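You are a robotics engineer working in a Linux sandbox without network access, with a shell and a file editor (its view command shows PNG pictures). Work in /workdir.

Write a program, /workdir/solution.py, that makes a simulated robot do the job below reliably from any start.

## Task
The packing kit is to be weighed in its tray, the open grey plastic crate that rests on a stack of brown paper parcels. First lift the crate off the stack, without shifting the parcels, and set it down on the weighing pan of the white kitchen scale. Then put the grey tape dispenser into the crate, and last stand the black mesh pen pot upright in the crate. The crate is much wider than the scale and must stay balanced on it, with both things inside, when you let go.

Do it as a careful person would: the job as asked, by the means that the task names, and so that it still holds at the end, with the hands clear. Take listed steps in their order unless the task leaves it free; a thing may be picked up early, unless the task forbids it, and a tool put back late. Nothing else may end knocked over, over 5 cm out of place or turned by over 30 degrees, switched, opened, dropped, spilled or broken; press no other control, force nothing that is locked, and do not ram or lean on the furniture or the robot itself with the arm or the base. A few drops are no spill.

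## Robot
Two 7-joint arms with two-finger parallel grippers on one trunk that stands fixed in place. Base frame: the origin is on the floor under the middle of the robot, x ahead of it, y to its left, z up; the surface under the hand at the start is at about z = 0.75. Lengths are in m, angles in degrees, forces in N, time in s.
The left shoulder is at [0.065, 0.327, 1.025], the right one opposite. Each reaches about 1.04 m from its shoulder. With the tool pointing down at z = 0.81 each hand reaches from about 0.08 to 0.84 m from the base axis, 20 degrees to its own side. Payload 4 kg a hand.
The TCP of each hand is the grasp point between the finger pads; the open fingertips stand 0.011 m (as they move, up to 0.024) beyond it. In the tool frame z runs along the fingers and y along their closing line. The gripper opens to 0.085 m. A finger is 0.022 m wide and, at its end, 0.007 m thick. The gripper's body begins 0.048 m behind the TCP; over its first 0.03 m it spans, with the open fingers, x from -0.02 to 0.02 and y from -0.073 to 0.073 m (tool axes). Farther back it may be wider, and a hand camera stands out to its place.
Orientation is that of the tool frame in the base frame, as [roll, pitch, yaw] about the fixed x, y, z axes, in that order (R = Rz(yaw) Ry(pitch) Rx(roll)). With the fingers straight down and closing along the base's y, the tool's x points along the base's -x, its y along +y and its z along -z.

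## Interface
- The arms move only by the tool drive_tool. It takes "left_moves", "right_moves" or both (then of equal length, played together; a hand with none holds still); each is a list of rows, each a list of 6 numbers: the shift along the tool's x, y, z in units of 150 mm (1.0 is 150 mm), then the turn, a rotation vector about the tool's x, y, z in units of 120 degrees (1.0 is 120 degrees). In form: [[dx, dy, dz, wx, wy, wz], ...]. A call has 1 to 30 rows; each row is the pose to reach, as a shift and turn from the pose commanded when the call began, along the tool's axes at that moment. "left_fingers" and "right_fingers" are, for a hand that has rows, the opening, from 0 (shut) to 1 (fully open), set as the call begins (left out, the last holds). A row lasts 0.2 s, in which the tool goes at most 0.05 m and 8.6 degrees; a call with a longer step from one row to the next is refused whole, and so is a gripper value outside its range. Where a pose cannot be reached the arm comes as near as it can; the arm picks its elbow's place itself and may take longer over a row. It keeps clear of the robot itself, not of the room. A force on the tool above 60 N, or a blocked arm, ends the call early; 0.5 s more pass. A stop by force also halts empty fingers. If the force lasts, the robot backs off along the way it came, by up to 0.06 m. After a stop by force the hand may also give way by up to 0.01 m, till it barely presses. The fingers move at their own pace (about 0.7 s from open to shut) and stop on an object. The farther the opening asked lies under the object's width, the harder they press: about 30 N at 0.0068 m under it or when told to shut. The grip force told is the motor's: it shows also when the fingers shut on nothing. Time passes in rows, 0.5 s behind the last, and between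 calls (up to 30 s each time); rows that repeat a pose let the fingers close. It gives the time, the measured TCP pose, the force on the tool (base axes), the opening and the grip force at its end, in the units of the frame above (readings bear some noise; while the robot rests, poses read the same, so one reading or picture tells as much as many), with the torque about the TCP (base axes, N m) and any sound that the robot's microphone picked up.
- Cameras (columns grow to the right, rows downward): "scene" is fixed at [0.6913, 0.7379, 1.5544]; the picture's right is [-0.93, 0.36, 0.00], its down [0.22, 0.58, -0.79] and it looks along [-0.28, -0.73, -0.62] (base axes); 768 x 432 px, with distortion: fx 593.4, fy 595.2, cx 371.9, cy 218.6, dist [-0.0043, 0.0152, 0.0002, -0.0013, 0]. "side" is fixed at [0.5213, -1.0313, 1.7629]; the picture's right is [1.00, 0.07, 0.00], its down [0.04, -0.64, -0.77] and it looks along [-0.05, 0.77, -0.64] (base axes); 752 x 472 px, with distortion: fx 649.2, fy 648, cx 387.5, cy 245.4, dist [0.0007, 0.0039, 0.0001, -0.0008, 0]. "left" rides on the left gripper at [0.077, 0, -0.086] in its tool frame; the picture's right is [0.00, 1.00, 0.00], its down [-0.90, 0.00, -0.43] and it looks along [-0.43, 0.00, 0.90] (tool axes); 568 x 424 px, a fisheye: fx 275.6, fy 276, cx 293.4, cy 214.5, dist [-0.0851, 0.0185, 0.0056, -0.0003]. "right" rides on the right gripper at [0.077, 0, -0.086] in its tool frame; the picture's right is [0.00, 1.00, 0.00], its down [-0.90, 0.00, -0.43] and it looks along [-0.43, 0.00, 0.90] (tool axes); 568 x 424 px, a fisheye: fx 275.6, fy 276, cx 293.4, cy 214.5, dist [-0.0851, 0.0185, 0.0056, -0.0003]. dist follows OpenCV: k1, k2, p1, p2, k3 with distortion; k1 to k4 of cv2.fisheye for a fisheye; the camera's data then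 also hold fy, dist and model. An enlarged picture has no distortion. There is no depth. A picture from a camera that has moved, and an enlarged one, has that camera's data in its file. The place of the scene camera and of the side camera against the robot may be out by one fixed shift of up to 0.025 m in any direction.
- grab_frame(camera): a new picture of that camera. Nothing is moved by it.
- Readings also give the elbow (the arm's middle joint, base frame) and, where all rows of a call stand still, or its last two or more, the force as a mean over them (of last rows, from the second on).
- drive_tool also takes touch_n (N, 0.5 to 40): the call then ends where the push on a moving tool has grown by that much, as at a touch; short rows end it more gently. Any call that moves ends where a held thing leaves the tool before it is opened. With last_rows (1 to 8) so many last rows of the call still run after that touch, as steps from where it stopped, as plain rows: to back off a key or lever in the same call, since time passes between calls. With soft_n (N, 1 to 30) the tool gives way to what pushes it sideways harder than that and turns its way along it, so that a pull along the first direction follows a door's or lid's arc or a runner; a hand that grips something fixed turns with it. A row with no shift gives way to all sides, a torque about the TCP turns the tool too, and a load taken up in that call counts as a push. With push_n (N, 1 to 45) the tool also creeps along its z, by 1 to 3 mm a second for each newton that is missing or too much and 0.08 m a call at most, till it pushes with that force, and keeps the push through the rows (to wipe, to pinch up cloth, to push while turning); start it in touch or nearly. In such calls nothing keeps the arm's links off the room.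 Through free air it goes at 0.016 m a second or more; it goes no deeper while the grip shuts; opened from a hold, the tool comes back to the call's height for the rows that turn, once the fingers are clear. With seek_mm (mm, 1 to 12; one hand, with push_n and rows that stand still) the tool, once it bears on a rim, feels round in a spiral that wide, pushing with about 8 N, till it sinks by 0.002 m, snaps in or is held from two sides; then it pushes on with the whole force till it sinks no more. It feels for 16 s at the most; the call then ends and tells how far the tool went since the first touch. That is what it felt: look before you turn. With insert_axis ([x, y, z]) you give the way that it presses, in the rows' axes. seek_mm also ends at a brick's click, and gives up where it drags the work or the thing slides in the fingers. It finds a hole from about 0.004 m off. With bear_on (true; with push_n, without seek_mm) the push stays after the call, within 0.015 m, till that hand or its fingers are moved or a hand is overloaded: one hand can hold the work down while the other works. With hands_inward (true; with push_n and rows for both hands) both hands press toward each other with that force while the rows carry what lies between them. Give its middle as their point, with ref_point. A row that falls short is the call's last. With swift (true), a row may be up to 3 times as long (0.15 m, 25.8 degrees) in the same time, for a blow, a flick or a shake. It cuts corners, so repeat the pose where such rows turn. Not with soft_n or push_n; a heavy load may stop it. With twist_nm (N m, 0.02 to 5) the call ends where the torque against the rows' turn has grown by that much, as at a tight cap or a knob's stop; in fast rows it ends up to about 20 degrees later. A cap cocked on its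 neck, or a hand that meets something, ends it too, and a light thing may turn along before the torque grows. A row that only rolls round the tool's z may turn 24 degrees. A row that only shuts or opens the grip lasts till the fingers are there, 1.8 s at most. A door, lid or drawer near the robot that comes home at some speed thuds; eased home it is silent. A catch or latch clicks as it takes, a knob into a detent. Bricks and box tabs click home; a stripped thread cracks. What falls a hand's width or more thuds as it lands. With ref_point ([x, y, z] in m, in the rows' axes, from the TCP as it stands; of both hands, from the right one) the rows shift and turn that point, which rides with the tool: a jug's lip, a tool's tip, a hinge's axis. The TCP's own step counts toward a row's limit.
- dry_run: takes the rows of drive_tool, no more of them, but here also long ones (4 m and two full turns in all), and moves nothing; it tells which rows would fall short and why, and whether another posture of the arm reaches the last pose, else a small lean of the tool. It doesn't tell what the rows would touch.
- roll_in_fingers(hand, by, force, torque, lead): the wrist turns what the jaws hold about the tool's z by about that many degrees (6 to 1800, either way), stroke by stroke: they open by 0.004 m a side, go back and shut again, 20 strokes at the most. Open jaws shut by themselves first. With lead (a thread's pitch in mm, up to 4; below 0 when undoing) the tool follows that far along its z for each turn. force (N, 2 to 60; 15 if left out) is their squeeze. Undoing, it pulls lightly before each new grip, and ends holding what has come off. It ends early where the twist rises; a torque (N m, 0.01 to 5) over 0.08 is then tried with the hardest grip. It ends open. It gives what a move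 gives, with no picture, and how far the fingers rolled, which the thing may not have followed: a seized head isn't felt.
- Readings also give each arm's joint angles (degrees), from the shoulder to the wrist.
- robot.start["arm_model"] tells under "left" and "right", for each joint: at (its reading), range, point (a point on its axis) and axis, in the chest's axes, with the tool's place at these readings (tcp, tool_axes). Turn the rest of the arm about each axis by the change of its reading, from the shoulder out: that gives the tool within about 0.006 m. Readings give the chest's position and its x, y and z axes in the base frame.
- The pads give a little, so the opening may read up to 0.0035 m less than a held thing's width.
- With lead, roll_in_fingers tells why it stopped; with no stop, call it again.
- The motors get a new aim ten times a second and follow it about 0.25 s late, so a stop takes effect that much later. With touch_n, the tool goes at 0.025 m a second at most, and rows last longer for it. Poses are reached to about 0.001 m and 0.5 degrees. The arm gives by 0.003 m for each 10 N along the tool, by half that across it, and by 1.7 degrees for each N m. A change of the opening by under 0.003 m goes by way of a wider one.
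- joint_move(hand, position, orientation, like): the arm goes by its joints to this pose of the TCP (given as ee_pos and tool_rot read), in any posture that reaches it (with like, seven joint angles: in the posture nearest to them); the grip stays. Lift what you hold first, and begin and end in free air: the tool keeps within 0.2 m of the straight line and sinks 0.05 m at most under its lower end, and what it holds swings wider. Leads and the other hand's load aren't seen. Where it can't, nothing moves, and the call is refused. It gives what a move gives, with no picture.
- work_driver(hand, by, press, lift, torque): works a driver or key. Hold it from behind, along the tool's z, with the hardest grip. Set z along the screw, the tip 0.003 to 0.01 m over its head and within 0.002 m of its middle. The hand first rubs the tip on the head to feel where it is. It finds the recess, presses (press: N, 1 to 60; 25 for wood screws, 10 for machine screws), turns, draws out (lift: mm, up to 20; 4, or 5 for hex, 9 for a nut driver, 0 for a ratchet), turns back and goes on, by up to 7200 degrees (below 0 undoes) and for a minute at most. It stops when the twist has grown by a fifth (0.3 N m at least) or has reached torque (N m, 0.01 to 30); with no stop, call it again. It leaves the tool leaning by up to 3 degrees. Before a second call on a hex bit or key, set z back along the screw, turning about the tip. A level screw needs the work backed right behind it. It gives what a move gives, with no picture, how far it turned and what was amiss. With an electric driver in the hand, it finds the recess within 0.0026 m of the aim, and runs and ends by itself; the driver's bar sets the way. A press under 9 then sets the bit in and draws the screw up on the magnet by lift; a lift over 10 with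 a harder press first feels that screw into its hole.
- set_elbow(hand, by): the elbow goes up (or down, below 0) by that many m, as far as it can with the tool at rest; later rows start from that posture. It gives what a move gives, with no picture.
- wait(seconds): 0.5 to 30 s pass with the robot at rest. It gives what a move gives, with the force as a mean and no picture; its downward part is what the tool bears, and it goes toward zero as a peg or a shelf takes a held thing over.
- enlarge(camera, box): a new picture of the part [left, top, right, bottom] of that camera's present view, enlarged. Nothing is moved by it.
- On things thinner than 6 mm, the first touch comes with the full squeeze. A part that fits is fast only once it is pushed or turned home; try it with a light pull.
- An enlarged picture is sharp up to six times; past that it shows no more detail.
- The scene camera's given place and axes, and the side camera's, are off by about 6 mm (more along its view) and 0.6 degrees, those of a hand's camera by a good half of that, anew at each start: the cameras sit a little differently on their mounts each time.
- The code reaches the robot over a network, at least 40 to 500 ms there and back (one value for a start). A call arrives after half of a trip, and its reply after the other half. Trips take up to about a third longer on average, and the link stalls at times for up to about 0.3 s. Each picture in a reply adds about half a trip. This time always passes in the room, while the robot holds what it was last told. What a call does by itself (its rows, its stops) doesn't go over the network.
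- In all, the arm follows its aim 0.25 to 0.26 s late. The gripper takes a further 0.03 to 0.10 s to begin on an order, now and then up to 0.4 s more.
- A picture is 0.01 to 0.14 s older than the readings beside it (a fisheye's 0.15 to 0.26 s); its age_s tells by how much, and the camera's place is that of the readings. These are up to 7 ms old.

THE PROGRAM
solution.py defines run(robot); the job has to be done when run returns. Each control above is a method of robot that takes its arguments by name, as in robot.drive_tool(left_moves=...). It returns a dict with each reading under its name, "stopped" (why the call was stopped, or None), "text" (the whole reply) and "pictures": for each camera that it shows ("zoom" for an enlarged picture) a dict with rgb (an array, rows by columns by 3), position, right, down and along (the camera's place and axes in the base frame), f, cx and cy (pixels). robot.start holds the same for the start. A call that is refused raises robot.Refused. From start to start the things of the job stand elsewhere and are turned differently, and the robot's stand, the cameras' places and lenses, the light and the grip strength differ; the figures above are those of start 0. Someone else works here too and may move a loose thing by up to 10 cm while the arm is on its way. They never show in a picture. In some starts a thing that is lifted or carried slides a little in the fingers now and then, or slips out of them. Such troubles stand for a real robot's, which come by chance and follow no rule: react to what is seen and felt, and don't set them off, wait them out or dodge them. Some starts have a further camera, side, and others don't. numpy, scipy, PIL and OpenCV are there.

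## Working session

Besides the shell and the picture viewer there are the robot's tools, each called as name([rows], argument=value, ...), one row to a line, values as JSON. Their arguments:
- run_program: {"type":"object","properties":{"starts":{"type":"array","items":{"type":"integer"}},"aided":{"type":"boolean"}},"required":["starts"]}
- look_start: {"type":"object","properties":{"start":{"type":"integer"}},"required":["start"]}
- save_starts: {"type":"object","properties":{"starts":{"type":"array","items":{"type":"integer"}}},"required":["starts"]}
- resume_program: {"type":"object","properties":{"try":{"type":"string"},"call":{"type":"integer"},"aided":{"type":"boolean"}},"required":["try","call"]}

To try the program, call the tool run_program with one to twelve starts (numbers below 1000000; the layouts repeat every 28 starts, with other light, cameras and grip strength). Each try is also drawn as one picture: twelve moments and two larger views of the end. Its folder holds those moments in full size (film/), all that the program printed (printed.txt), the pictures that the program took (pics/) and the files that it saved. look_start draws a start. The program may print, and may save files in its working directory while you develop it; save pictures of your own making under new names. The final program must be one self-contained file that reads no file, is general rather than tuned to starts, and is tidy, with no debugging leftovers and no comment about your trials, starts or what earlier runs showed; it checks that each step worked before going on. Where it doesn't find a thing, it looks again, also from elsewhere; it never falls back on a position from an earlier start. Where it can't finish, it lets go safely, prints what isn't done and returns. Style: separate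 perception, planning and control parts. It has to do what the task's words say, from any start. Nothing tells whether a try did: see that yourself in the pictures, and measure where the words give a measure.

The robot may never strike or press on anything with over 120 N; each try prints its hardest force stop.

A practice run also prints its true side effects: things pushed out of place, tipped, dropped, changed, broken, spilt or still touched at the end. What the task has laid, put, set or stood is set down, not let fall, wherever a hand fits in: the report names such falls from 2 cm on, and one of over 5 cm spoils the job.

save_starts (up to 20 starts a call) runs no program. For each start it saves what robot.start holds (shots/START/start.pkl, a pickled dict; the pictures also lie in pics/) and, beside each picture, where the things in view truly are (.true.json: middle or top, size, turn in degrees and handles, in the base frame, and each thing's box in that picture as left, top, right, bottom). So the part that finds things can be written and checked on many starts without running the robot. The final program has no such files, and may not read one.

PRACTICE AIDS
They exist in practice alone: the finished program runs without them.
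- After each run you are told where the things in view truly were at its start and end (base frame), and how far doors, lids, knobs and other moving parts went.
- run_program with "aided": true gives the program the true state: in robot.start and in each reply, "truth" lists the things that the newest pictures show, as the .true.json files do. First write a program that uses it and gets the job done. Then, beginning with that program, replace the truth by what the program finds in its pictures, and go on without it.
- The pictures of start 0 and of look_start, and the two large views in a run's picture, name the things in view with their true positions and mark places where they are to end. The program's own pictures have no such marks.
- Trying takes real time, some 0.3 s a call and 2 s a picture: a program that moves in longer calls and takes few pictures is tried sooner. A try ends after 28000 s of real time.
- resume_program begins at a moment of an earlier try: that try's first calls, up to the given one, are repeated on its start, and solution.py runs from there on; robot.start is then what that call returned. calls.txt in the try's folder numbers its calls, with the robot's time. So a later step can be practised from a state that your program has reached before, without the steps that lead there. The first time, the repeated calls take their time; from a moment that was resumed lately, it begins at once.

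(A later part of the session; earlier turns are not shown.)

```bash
                return np.concatenate([m.errors(frames[kind], m.view.stated @ mounts[m.view.hand]) for kind, m in matches])

            spread = np.concatenate([MOUNT_ERROR] * len(HANDS) + [RESTING] * len(things))
            self.mounts, things = unpack(solve(errors_of, np.concatenate([m.weights for _, m in matches]), spread, 1.5))
            for view in self.views:
                view.frame = view.stated @ self.mounts[view.hand]
        return things


class BareTable:
    """How much plain table there is round each point, as far as the views show it."""

    CELL = 0.005

    def __init__(self, views, things):
        self.xs, self.ys = np.arange(0.1, 1.1, self.CELL), np.arange(-0.9, 0.9, self.CELL)
        self.grid = np.dstack(np.broadcast_arrays(self.xs[:, None], self.ys[None, :], TABLE_Z))
        self.room = np.zeros(self.grid.shape[:2], np.float32)
        solids = obstacles(things)
        anchors = obstacles({kind: things[kind] for kind in ("scale", "pot")})
        surely_table = np.min([solid.gap(self.grid) for solid in anchors], axis=0) < 0.03
        for view in views:
            colours, _ = view.from_above(self.xs, self.ys, TABLE_Z)
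            contrast = cv2.morphologyEx(colours, cv2.MORPH_GRADIENT, np.ones((3, 3), np.uint8)) @ np.float32([1.0, 2.0])
            plain = view.sees(self.grid, solids) & (contrast < 0.16) & (np.linalg.norm(self.grid - view.eye, axis=2) < 0.7)
            labels = cv2.connectedComponents(plain.astype(np.uint8), connectivity=4)[1]
            table = np.isin(labels, labels[plain & surely_table]).astype(np.uint8)
            self.room = np.maximum(self.room, cv2.distanceTransform(table, cv2.DIST_L2, 5) * self.CELL)

    def points(self, room):
        """A sparse grid of the points with that much room."""
        return self.grid[::3, ::3][self.room[::3, ::3] >= room]

    def room_at(self, points):
        cells = np.round((points[..., :2] - (self.xs[0], self.ys[0])) / self.CELL).astype(int)
        return self.room[tuple(np.moveaxis(np.clip(cells, 0, np.array(self.room.shape) - 1), -1, 0))]


'''
open(p,'w').write(s)
p='dev/p4_control.py'; s=open(p).read()
rep("class Arms:","class Body:")
open(p,'w').write(s)
EOF
cat > dev/p5_job.py <<'EOF'
# ======================================================================================
# The job
# ======================================================================================

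class Job:
    """Keeps what is known of the things, and does whichever step is next till all is done."""

    SETBACKS_ALLOWED = 14
    STEPS_ALLOWED = 30
    LOOKS_ALLOWED = 14

    def __init__(self, robot):
        self.body = Body(robot)
        self.eyes = Eyes(robot, self.body)
        self.arms = {hand: Arm(hand, robot.start) for hand in HANDS}
        self.things = {}        # the pose of each thing whose place is known
        self.lost = {}          # where each of the others was last
        self.dropped = set()    # things that fell and haven't been set down since
        self.held = None        # the thing in the fingers
        self.grasps = {}        # for each hand on it, the tool in the thing's frame
        self.surveyed = False

    # ---- Moving about ----

    def solids_round(self, hand, without=()):
        other, = set(HANDS) - {hand}
        return [*obstacles(self.things, without), hand_solid(self.body.tool(other))]

    def free_way(self, hand, goal, opening):
        """A way for the empty hand that meets nothing and that the arm can follow, or None."""
        way = self.arms[hand].route(self.body.tool(hand), goal, hand_balls(opening), self.solids_round(hand), FREE)
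        return way if way is not None and self.body.can_follow(hand, way) else None

    def go_to_first(self, hand, goals):
        """Takes the empty hand to the first of the goals that it can get to."""
        for goal in goals[:12]:
            way = self.free_way(hand, goal, self.body.opening(hand))
            if way is not None:
                self.body.follow({hand: way})
                return
        raise Setback(f"the {hand} hand finds no free way")

    def rest(self, hand):
        if distance(self.body.tool(hand), self.arms[hand].rest) > 0.02:
            self.go_to_first(hand, [self.arms[hand].rest])

    def go_straight(self, goals, step, touch=None):
        return self.body.follow({hand: self.arms[hand].line(self.body.tool(hand), goal, step)
                                 for hand, goal in goals.items()}, touch)

    # ---- Looking ----

    def look_at(self, points, hand=None, eyes_used=(), turned_by=0.0):
        """Takes a picture of the points with the given hand, or else with the one on their side."""
        if hand is None:
            hand = "left" if points[:, 1].mean() > 0.0 else "right"
            self.rest(*(set(HANDS) - {hand}))
        arm, tool = self.arms[hand], self.body.tool(hand)
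        lookouts = arm.lookouts(tool, points, self.solids_round(hand), eyes_used)
        self.go_to_first(hand, lookouts[np.abs(arm.heading(lookouts) - arm.heading(tool)) >= turned_by])
        self.body.set_fingers([hand], FULL_OPENING)
        return self.eyes.look(hand)

    def spot_in(self, views, kind):
        """Searches the whole of some views for a thing and tells whether it is in one."""
        sightings = []
        for view in views:
            middle, radius = view.eye + 0.15 * view.frame[:3, 2], 0.5
            if kind == "stack":
                middle, radius = self.lost.get(kind, self.things["crate"])[:3, 3], 0.12
            sightings.append(recognise(view, kind, self.things, middle, radius))
        sighting = best_of(sightings)
        if sighting is not None:
            self.things[kind] = sighting.frame
            self.lost.pop(kind, None)
        return sighting is not None

    def find(self, kind, views=()):
        """Finds a thing in the given views, or else by looking from one place after another."""
        views = list(views)
        if self.spot_in(views, kind):
            return
        last = self.lost.get(kind, self.things.get("crate" if kind == "stack" else "scale"))
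        near = self.body.tool("right")[:3, 3] if last is None else last[:3, 3]
        for count in range(self.LOOKS_ALLOWED):
            at_last_place = kind in self.lost and count < 2
            point = near if at_last_place else next_place_to_search(views, obstacles(self.things), near)
            views.append(self.look_at(patch_around(point), eyes_used=[view.eye for view in views]))
            if self.spot_in(views[-1:], kind):
                return
        raise Setback(f"the {kind} is nowhere to be seen")

    def lose(self, kind):
        self.lost[kind] = self.things.pop(kind)

    def confirm(self, view, kind):
        """Brings a thing's pose up to date from a view that shows it. Tells how far it has moved."""
        before = self.things[kind]
        sighting = recognise(view, kind, self.things, before[:3, 3], 0.03)
        wider = recognise(view, kind, self.things, before[:3, 3], 0.13)
        sighting = best_of([sighting, wider])
        if sighting is None:
            self.lose(kind)
            raise Setback(f"the {kind} isn't where it was")
        moved = displacement(kind, before, sighting.frame)
        if kind != "scale" or moved > 0.005:
            self.things[kind] = sighting.frame
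        return moved

    def glance(self, view, kinds):
        """Confirms those of the things that a view shows well."""
        for kind in kinds:
            points = place(self.things[kind], SHAPES[kind].points)
            if (view.sees(points, self.solids_round(view.hand, without=(kind,))).mean() > 0.9
                    and distance(view.frame, self.things[kind]) < 0.55):
                self.confirm(view, kind)

    def survey(self):
        """Finds everything, and on the way the errors of the cameras' mounts."""
        self.find("crate", self.eyes.views)
        self.find("scale", self.eyes.views)
        self.spot_in(self.eyes.views, "fan")
        self.look_at(place(self.things["scale"], SHAPES["scale"].points), "right", turned_by=80.0)
        self.look_at(place(self.things["crate"], SHAPES["crate"].points[:140]), "left", turned_by=80.0)
        crate = self.things["crate"]
        height = TABLE_Z + min(STACK_SIZE[2], SCALE_SIZE[2], key=lambda top: abs(TABLE_Z + top - crate[2, 3]))
        self.things.update(self.eyes.calibrate({"scale": self.things["scale"],
                                                "crate": level_pose(*crate[:2, 3], height, yaw_of(crate))}))
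        self.spot_in(self.eyes.views, "fan")
        for kind in ("stack", *LOOSE):
            self.find(kind, self.eyes.views)
        self.surveyed = True

    def inspect(self):
        """Looks at the crate on the scale, at the button beside it, and at what is in it."""
        scale = self.things["scale"]
        view = self.look_at(place(scale, [BUTTON_MIDDLE - (0.02, y, 0.0) for y in (0.02, -0.05, -0.12)]), "right")
        self.confirm(view, "crate")
        self.confirm(view, "scale")
        for kind in LOOSE:
            if is_in_crate(self.things, kind):
                self.confirm(view, kind)

    # ---- Taking and setting down ----

    def take(self, kind, grasps, ways):
        """Goes along the ways to just over a thing, looks, reaches down, looks again and grips it."""
        handling, hands = HANDLING[kind], list(grasps)
        self.body.set_fingers(hands, handling.opening)
        self.body.follow(ways)
        if self.confirm(self.eyes.look(hands[0]), kind) > 0.02:
            raise Setback(f"the {kind} has been moved")
        tools = {hand: self.things[kind] @ grasp for hand, grasp in grasps.items()}
        waiting = {hand: tool @ handling.back_off for hand, tool in tools.items()}
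        self.go_straight(waiting, CAREFUL)
        try:
            if self.go_straight(tools, GUARDED, touch=5.0):
                raise Setback(f"a finger met something on its way to the {kind}")
            self.check_still_there(kind, hands[0])
            self.body.set_fingers(hands, 0.0)
            self.check_hold(kind, hands)
        except Setback:
            self.body.set_fingers(hands, handling.opening)
            self.go_straight(waiting, CAREFUL)
            raise
        self.held = kind
        self.grasps = {hand: np.linalg.inv(self.things[kind]) @ self.body.tool(hand) for hand in hands}

    def check_still_there(self, kind, hand):
        frame = self.things[kind]
        sighting = fit(self.eyes.look(hand), kind, frame, obstacles(self.things, without=(kind,)))
        if sighting.score < 0.6 * SHAPES[kind].bar or displacement(kind, frame, sighting.frame) > 0.01:
            raise Setback(f"the {kind} isn't between the fingers")

    def check_hold(self, kind, hands):
        least, most = HANDLING[kind].widths
        if not all(least <= self.body.opening(hand) <= most for hand in hands):
            raise Slip(f"the fingers have no proper hold on the {kind}")

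    def held_pose(self):
        hand, grasp = next(iter(self.grasps.items()))
        return self.body.tool(hand) @ np.linalg.inv(grasp)

    def carry(self, frames, touch=None):
        """Takes the held thing through these poses."""
        try:
            touched = self.body.follow({hand: frames @ grasp for hand, grasp in self.grasps.items()}, touch)
        finally:
            self.things[self.held] = self.held_pose()
        self.check_hold(self.held, self.grasps)
        return touched

    def carry_straight(self, goal, step):
        self.carry(thing_line(self.held_pose(), goal, step))

    def set_down(self, goal):
        """Lowers the held thing from over its goal till it stands there, and lets go."""
        kind, handling = self.held, HANDLING[self.held]
        close, beyond = shifted(goal, 0.025 * Z), shifted(goal, -0.015 * Z)
        start = self.held_pose()
        close = close if start[2, 3] > close[2, 3] else start
        touched = self.carry(np.concatenate([thing_line(start, close, GUARDED), thing_line(close, beyond, CREEPING)]),
                             handling.touch)
        if not touched or self.held_pose()[2, 3] - goal[2, 3] > handling.leeway:
            self.carry_straight(start, CAREFUL)
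            raise Setback(f"the {kind} didn't come to rest where it should")
        self.let_go()
        self.things[kind] = goal

    def let_go(self):
        """Hands the weight over to the support, opens the fingers and draws them clear."""
        hands, handling = list(self.grasps), HANDLING[self.held]
        for _ in range(3):
            if self.body.weigh(hands).mean() < 1.5:
                break
            self.carry_straight(shifted(self.held_pose(), -0.001 * Z), CREEPING)
        self.dropped.discard(self.held)
        self.held, self.grasps = None, {}
        self.body.set_fingers(hands, min(max(self.body.opening(hand) for hand in hands) + 0.02, FULL_OPENING))
        self.go_straight({hand: self.body.tool(hand) @ handling.back_off for hand in hands}, CAREFUL)

    def deliver(self, bring, goal):
        """Brings the held thing to its goal and sets it down; failing that, back to where it was."""
        home = self.things[self.held]
        try:
            self.set_down(bring(goal))
        except Slip:
            raise
        except Setback:
            if self.held:
                self.set_down(bring(home, retreating=True))
            raise

    # ---- The crate ----

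    def move_crate(self):
        berth = plan_berth(self.things)
        for kind in LOOSE:
            if is_in_the_way(self.arms.values(), self.things, kind, berth):
                self.set_aside(kind, berth)
                return
        grasps, ways = {}, {}
        for hand in HANDS:
            grasps[hand], ways[hand] = self.choose_wall_grasp(self.arms[hand], berth)
        self.take("crate", grasps, ways)
        self.deliver(self.bring_crate, berth)
        self.rest("left")
        self.inspect()

    def choose_wall_grasp(self, arm, berth):
        crate, handling = self.things["crate"], HANDLING["crate"]
        lifted = shifted(crate, 0.03 * Z)
        stations = np.array([crate, *thing_line(lifted, over(berth, lifted[2, 3]), 0.1), berth])
        for grasp in wall_grasps(arm, crate, berth):
            way = arm.route(self.body.tool(arm.hand), crate @ grasp @ handling.back_off, hand_balls(handling.opening),
                            obstacles(self.things), FREE)
            if way is not None and self.body.can_follow(arm.hand, way, stations @ grasp):
                return grasp, way
        raise Setback(f"the {arm.hand} hand can't reach the crate")

    def regard_crate(self):
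        """Sees how the crate hangs in the fingers now, and returns the view."""
        view = self.eyes.look("right")
        self.confirm(view, "crate")
        self.grasps = {hand: np.linalg.inv(self.things["crate"]) @ self.body.tool(hand) for hand in HANDS}
        return view

    def bring_crate(self, goal, retreating=False):
        """Lifts the crate clear and carries it over its goal, which follows the scale if that moves."""
        height = max(self.held_pose()[2, 3], goal[2, 3]) + 0.03
        self.carry_straight(over(self.held_pose(), height), CAREFUL / 2)
        if retreating:
            self.carry_straight(over(goal, height), LADEN)
            return goal
        for share in (0.5, 1.0):
            self.glance(self.regard_crate(), ["scale"])
            goal = plan_berth(self.things)
            path = thing_line(self.held_pose(), over(goal, height), LADEN)
            self.carry(path[:int(np.ceil(share * len(path)))])
        self.regard_crate()
        self.carry_straight(over(goal, height), CAREFUL)
        return goal

    # ---- The dispenser and the pot ----

    def set_aside(self, kind, berth):
        """Moves a thing out of the crate's way, onto bare table."""
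        print(f"The {kind} is in the crate's way and is set aside first.")
        kept_free = solids_of("crate", berth)
        for _ in range(4):
            spots = spots_on_table(self.things, kind, berth, BareTable(self.eyes.views, self.things))
            if self.transfer(kind, spots, kept_free):
                return
            point = next_place_to_search(self.eyes.views, obstacles({**self.things, "berth": berth}, without=("berth",)) + kept_free,
                                         self.things[kind][:3, 3])
            self.look_at(patch_around(point))
        raise Setback(f"there is no place to set the {kind} aside")

    def pack(self, kind):
        if not self.transfer(kind, spots_in_crate(self.things, kind)):
            raise Setback(f"there is no way to get the {kind} into the crate")

    def transfer(self, kind, spots, kept_free=()):
        """Takes a loose thing to the best of the spots that it can get to. Tells whether there was one."""
        tools = {hand: self.body.tool(hand) for hand in HANDS}
        for plan in plan_transfers(self.arms.values(), tools, self.things, kind, spots, kept_free)[:8]:
            hand = plan.arm.hand
            self.rest(*(set(HANDS) - {hand}))
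            taking, setting = self.things[kind] @ plan.grasp, plan.spot @ plan.grasp
            way = plan.arm.route(self.body.tool(hand), taking @ HANDLING[kind].back_off,
                                 hand_balls(HANDLING[kind].opening), self.solids_round(hand), FREE)
            onward = self.laden_way(hand, kind, plan.grasp, taking, plan.spot)
            if way is not None and onward is not None and self.body.can_follow(hand, way, [taking], onward, [setting]):
                self.take(kind, {hand: plan.grasp}, {hand: way})
                self.deliver(self.bring_thing, plan.spot)
                self.confirm(self.eyes.look(hand), kind)
                return True
        return False

    def laden_way(self, hand, kind, grasp, start, spot):
        """The tool's way with a thing in the fingers to over a spot, clear of the crate's rim; or None."""
        load = OUTLINES[kind].copy()
        load[:, :3] = local(grasp, load[:, :3])
        balls = np.vstack([hand_balls(HANDLING[kind].opening), load])
        return self.arms[hand].route(start, shifted(spot, 0.125 * Z) @ grasp, balls, self.solids_round(hand, (kind,)), LADEN)

    def bring_thing(self, goal, retreating=False):
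        (hand, grasp), = self.grasps.items()
        way = self.laden_way(hand, self.held, grasp, self.body.tool(hand), goal)
        if way is None:
            raise Setback(f"there is no free way for the {self.held}")
        self.carry(way @ np.linalg.inv(grasp))
        return goal

    # ---- The whole ----

    def undone(self):
        """What is left to do, in the task's order."""
        known = {"crate", "scale"} <= set(self.things)
        steps = [] if known and crate_is_on_pan(self.things) and "crate" not in self.dropped else ["crate"]
        return steps + [kind for kind in LOOSE if not known or kind not in self.things or kind in self.dropped
                        or not is_in_crate(self.things, kind)]

    def recover(self, slipped):
        """Leaves both hands empty and clear after a setback."""
        if self.held is None:
            return
        kind, hands = self.held, list(self.grasps)
        if not slipped:
            self.carry(thing_line(self.held_pose(), over(self.held_pose(), TABLE_Z - 0.02), GUARDED), HANDLING[kind].touch)
            self.let_go()
        else:
            self.dropped.add(kind)
            self.held, self.grasps = None, {}
            self.body.set_fingers(hands, HANDLING[kind].opening)
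            self.go_straight({hand: shifted(self.body.tool(hand), 0.05 * Z) for hand in hands}, CAREFUL)
        self.lose(kind)

    def next_step(self):
        """Does one step, and tells whether the job was then seen to be done."""
        if not self.surveyed:
            self.survey()
        for kind in list(self.lost):
            self.find(kind)
        steps = self.undone()
        if not steps:
            self.rest("left")
            self.inspect()
            return not self.undone()
        if steps[0] == "crate":
            self.move_crate()
        else:
            self.pack(steps[0])
        return False

    def work(self):
        setbacks = 0
        for _ in range(self.STEPS_ALLOWED):
            try:
                if self.next_step():
                    return
            except Setback as setback:
                print(f"Setback: {setback}.")
                self.recover(isinstance(setback, Slip))
                setbacks += 1
                if setbacks > self.SETBACKS_ALLOWED:
                    return


def run(robot):
    job = Job(robot)
    job.work()
    for hand in HANDS:
        job.rest(hand)
    names = {"crate": "the crate isn't seen to stand on the scale's pan",
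             "dispenser": "the tape dispenser isn't seen to be set down in the crate",
             "pot": "the pen pot isn't seen to stand upright in the crate"}
    left = [names[kind] for kind in job.undone()]
    print("Not done: " + "; ".join(left) + "." if left else "Done: the kit stands in its crate on the scale.")
EOF
python3 - <<'EOF'
def rep(a,b):
    global s
    assert a in s,a; s=s.replace(a,b)
p='/workdir/dev/p3_planning.py'; s=open(p).read()
i=s.index('def crate_line'); j=s.index('def pick_options')
s=s[:i]+'''def thing_line(start, goal, step):
    """A carried thing's poses, row by row, from one pose to another."""
    change = np.concatenate([goal[:3, 3] - start[:3, 3], Rotation.from_matrix(goal[:3, :3] @ start[:3, :3].T).as_rotvec()])
    count = int(np.ceil(max(distance(start, goal) + 0.2 * np.linalg.norm(change[3:]), 1e-6) / step))
    return np.array([nudged(start, change * row / count) for row in range(1, count + 1)])


def over(frame, height):
    return shifted(frame, (height - frame[2, 3]) * Z)


'''+s[j:]
rep('''    touch: float         # N that tell a hand that the thing has been set down
''','''    touch: float         # N that tell a hand that the thing has been set down
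    leeway: float = 0.025           # how much higher than planned that may happen
    back_off: np.ndarray = None     # from the grasp to where the hand waits and looks
''')
rep("touch=3.0),","touch=3.0, leeway=0.008, back_off=WALL_BACK_OFF),")
rep("touch=4.0),","touch=4.0, back_off=BACK_OFF),")
rep("touch=2.5),","touch=2.5, back_off=BACK_OFF),")
open(p,'w').write(s)
p='/workdir/dev/p4_control.py'; s=open(p).read()
rep('''    def can_follow(self, hand, path):
        """Whether the robot says that the hand reaches every pose along the path."""
        picks = np.unique(np.linspace(0, len(path) - 1, 30).round().astype(int))
        try:
            reply = self.robot.dry_run(**{f"{hand}_moves": self._rows(hand, path[picks])})
''','''    def can_follow(self, hand, *legs):
        """Whether the robot says that the hand reaches the poses along these paths, one after another."""
        picks = [leg[index] for leg in legs
                 for index in np.unique(np.linspace(len(leg) - 1, 0, 30 // max(len(legs), 1)).round().astype(int))]
        try:
            reply = self.robot.dry_run(**{f"{hand}_moves": self._rows(hand, picks)})
''')
open(p,'w').write(s)
p='/workdir/dev/p1_common.py'; s=open(p).read()
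rep('''def hand_solid(''','''def displacement(kind, before, after):
    """How far the farthest part of a thing has gone; the pot's turning about its own axis doesn't count."""
    points = [(0.0, 0.0, 0.0), POT_HEIGHT * Z] if kind == "pot" else [(0.07, 0.0, 0.0), (-0.07, 0.0, 0.05)]
    return float(np.linalg.norm(place(before, points) - place(after, points), axis=1).max())


def hand_solid(''')
open(p,'w').write(s)
EOF
cat > dev/lib.py <<'EOF'
import sys,pickle,json,glob,time
exec(''.join(open(f'/workdir/dev/{n}.py').read() for n in ('p1_common','p2_vision','p3_planning','p4_control','p5_job','rec')))
def truth(i):
    T={}
    for j in (i%28,i%28+28):
      for f in glob.glob(f'/workdir/shots/{j}/pics/*.true.json'):
        for t in json.load(open(f))['things']: T.setdefault(t['name'],t)
    pan=T['kitchen scale pan']['top']; c=T['delivery crate']['centre']
    return {'crate':level_pose(c[0],c[1],0.86),'stack':level_pose(c[0],c[1],0.75),'scale':level_pose(pan[0]-0.018,pan[1],0.75),
      'dispenser':level_pose(*T['tape dispenser']['centre'][:2],0.75,T['tape dispenser']['yaw']),'pot':level_pose(*T['pen pot']['centre'][:2],0.75),'fan':level_pose(pan[0]+0.367,pan[1]+0.01,0.75)}
def tool_of(s,h): return pose(s[h+'_ee_pos'],Rotation.from_euler('xyz',s[h+'_tool_rot'],degrees=True).as_matrix())
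def start_view(s,c): return View(c,s['pictures'][c],tool_of(s,c),s[c+'_width'])
def draw(view,sights,k=1,mask=False):
    im=cv2.resize(view.picture['rgb'][...,::-1].copy(),None,fx=k,fy=k,interpolation=cv2.INTER_CUBIC)
    if mask:
        m=cv2.resize(view.usable,None,fx=k,fy=k,interpolation=cv2.INTER_NEAREST); im[m==0,2]=np.minimum(255,im[m==0,2].astype(int)+70)
    for s in sights:
        m=s and s.matches
        if m is None or m.view is not view: continue
        e=m.errors(s.frame); px=view.project(place(s.frame,m.points)); tol=1.3*max(1,0.0008*276/distance(view.frame,s.frame))
        for p,w,er in zip(px,m.weights,e):
            cv2.circle(im,tuple(np.round((p+0.5)*k-0.5).astype(int)),1,(0,255,0) if w>0.5 and abs(er)<tol else (255,0,255),-1)
    return im
def views_of(d):
    V=[]; last=None
    for n,(name,a,rep) in enumerate(records(d)):
        if not isinstance(rep,dict): continue
        if 'left_ee_pos' in rep: last=rep
        if name in('start','grab_frame'):
            for h,p in rep['pictures'].items():
                v=View(h,p,tool_of(last,h),last[h+'_width']); v.call=n; v.truth={t['name']:t for t in rep.get('truth') or []}; V.append(v)
    return V
def tile(ims,cols):
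    ims=list(ims)+[np.zeros_like(ims[0])]*(-len(ims)%cols)
    return np.vstack([np.hstack(ims[i:i+cols]) for i in range(0,len(ims),cols)])
def err(f,t): d=(f-t)[:3,3]*1000; return f"{d[0]:.0f},{d[1]:.0f},{wrap(yaw_of(f)-yaw_of(t)):.0f}"
EOF
cat > dev/t_start.py <<'EOF'
exec(open('/workdir/dev/lib.py').read())
cv2.setNumThreads(1)
for i in map(int,sys.argv[1:]):
    s=pickle.load(open(f'/workdir/shots/{i}/start.pkl','rb')); T=truth(i); out=[]; things={}
    V=[start_view(s,h) for h in HANDS]
    for k in ('crate','scale','fan','stack','dispenser','pot'):
        t=time.time(); S=[]
        for v in V:
            mid,r=(things['crate'][:3,3],0.12) if k=='stack' else (v.eye+0.15*v.frame[:3,2],0.5)
            S+=list(sightings_near(v,k,things,mid,r,np.eye(4)))
        b=best_of(S); good=[x for x in S if distance(x.frame,T[k])<0.025]; bad=[x for x in S if distance(x.frame,T[k])>=0.025 and x.seen>=SHAPES[k].least]
        if b: things[k]=b.frame
        out.append(f"{k[:3]} "+(f"{err(b.frame,T[k])} {b.score:.2f}/{b.seen:.2f}" if b else f"NONE {max([x.score for x in good],default=0):.2f}")+f" ({max([x.score for x in bad],default=0):.2f})"+(f" {time.time()-t:.0f}s" if i<2 else ''))
    print(i,'|'.join(out),flush=True)
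EOF
export OMP_NUM_THREADS=1; (python3 dev/t_start.py 0 2 4 6 8 10 > /tmp/a.txt 2>&1 &  python3 dev/t_start.py 1 3 5 7 9 11 > /tmp/b.txt 2>&1; wait); cat /tmp/a.txt /tmp/b.txt
```

```text
0 cra -0,-3,-0 0.94/0.88 (0.80) 55s|sca -5,-1,-0 0.83/0.83 (0.57) 4s|fan -3,-2,1 0.85/0.85 (0.00) 1s|sta -8,-3,1 0.91/0.14 (0.61) 1s|dis -4,-0,-2 0.78/0.47 (0.00) 6s|pot -9,-1,0 0.88/0.35 (0.35) 1s
2 cra 0,-4,-0 0.91/0.88 (0.77)|sca -3,-1,-0 0.94/0.94 (0.34)|fan 5,-5,-0 0.77/0.77 (0.00)|sta -2,-5,1 0.78/0.12 (0.77)|dis 3,-3,-2 0.74/0.44 (0.47)|pot -1,-6,-0 0.58/0.17 (0.00)
4 cra 0,-1,-0 0.89/0.69 (0.86)|sca -3,1,-0 0.86/0.86 (0.66)|fan -4,-2,-0 0.85/0.85 (0.36)|sta -6,-2,1 0.82/0.13 (0.56)|dis -3,4,-0 0.78/0.47 (0.51)|pot -7,-3,0 0.94/0.17 (0.36)
6 cra -6,2,-0 0.95/0.91 (0.75)|sca -7,3,-0 0.96/0.96 (0.50)|fan 5,-3,-1 0.78/0.78 (0.35)|sta 1,-3,1 0.85/0.13 (0.73)|dis 3,1,-0 0.78/0.47 (0.49)|pot -1,-5,-0 0.73/0.22 (0.36)
8 cra -2,-1,-0 0.93/0.84 (0.78)|sca 4,4,0 0.99/0.99 (0.66)|fan 12,5,-1 0.65/0.65 (0.31)|sta -0,4,0 0.93/0.13 (0.00)|dis 7,3,2 0.78/0.47 (0.58)|pot NONE 0.00 (0.00)
10 cra -3,-1,0 0.93/0.89 (0.73)|sca -1,-3,-0 0.97/0.97 (0.99)|fan -5,-9,-1 0.86/0.86 (0.34)|sta 58,-71,-90 0.68/0.11 (0.76)|dis -4,-5,-1 0.77/0.46 (0.52)|pot 2,-2,-0 0.85/0.37 (0.00)
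1 cra -6,-3,-180 0.92/0.81 (0.84) 56s|sca -5,-5,0 0.88/0.88 (0.46) 4s|fan -4,-5,-0 0.78/0.78 (0.33) 1s|sta -10,-6,1 0.86/0.13 (0.52) 1s|dis -4,-6,2 0.77/0.46 (0.55) 8s|pot -9,-6,0 0.82/0.22 (0.00) 1s
3 cra -5,2,-0 0.95/0.87 (0.81)|sca -2,-0,0 0.97/0.97 (0.56)|fan 3,0,-0 0.67/0.67 (0.34)|sta -7,-1,1 0.90/0.14 (0.48)|dis -1,-3,-0 0.75/0.45 (0.53)|pot -1,-1,-0 0.95/0.46 (0.00)
5 cra -3,-3,-180 0.92/0.71 (0.83)|sca -5,-1,-0 0.97/0.97 (0.68)|fan -1,-3,-1 0.75/0.75 (0.32)|sta -7,-1,0 0.91/0.14 (0.97)|dis -7,-2,1 0.80/0.57 (0.54)|pot 6,-5,-0 0.87/0.16 (0.38)
7 cra -0,-1,-0 0.91/0.70 (0.83)|sca -3,-1,-0 0.98/0.98 (0.99)|fan 3,-2,-0 0.70/0.70 (0.00)|sta -6,-1,0 0.92/0.09 (0.91)|dis -3,-4,1 0.73/0.44 (0.55)|pot NONE 0.95 (0.35)
9 cra -10,-3,180 0.92/0.72 (0.80)|sca 0,-1,-0 0.98/0.98 (0.90)|fan NONE 0.00 (0.44)|sta -2,-1,0 0.92/0.09 (0.99)|dis 0,-2,1 0.82/0.49 (0.55)|pot -5,-5,-0 0.84/0.35 (0.34)
11 cra -1,-3,-0 0.91/0.86 (0.76)|sca -4,-5,-0 0.96/0.96 (1.00)|fan NONE 0.00 (0.00)|sta -8,-2,0 0.75/0.18 (0.60)|dis -5,0,-2 0.75/0.45 (0.56)|pot -6,-3,-0 0.87/0.31 (0.37)
```

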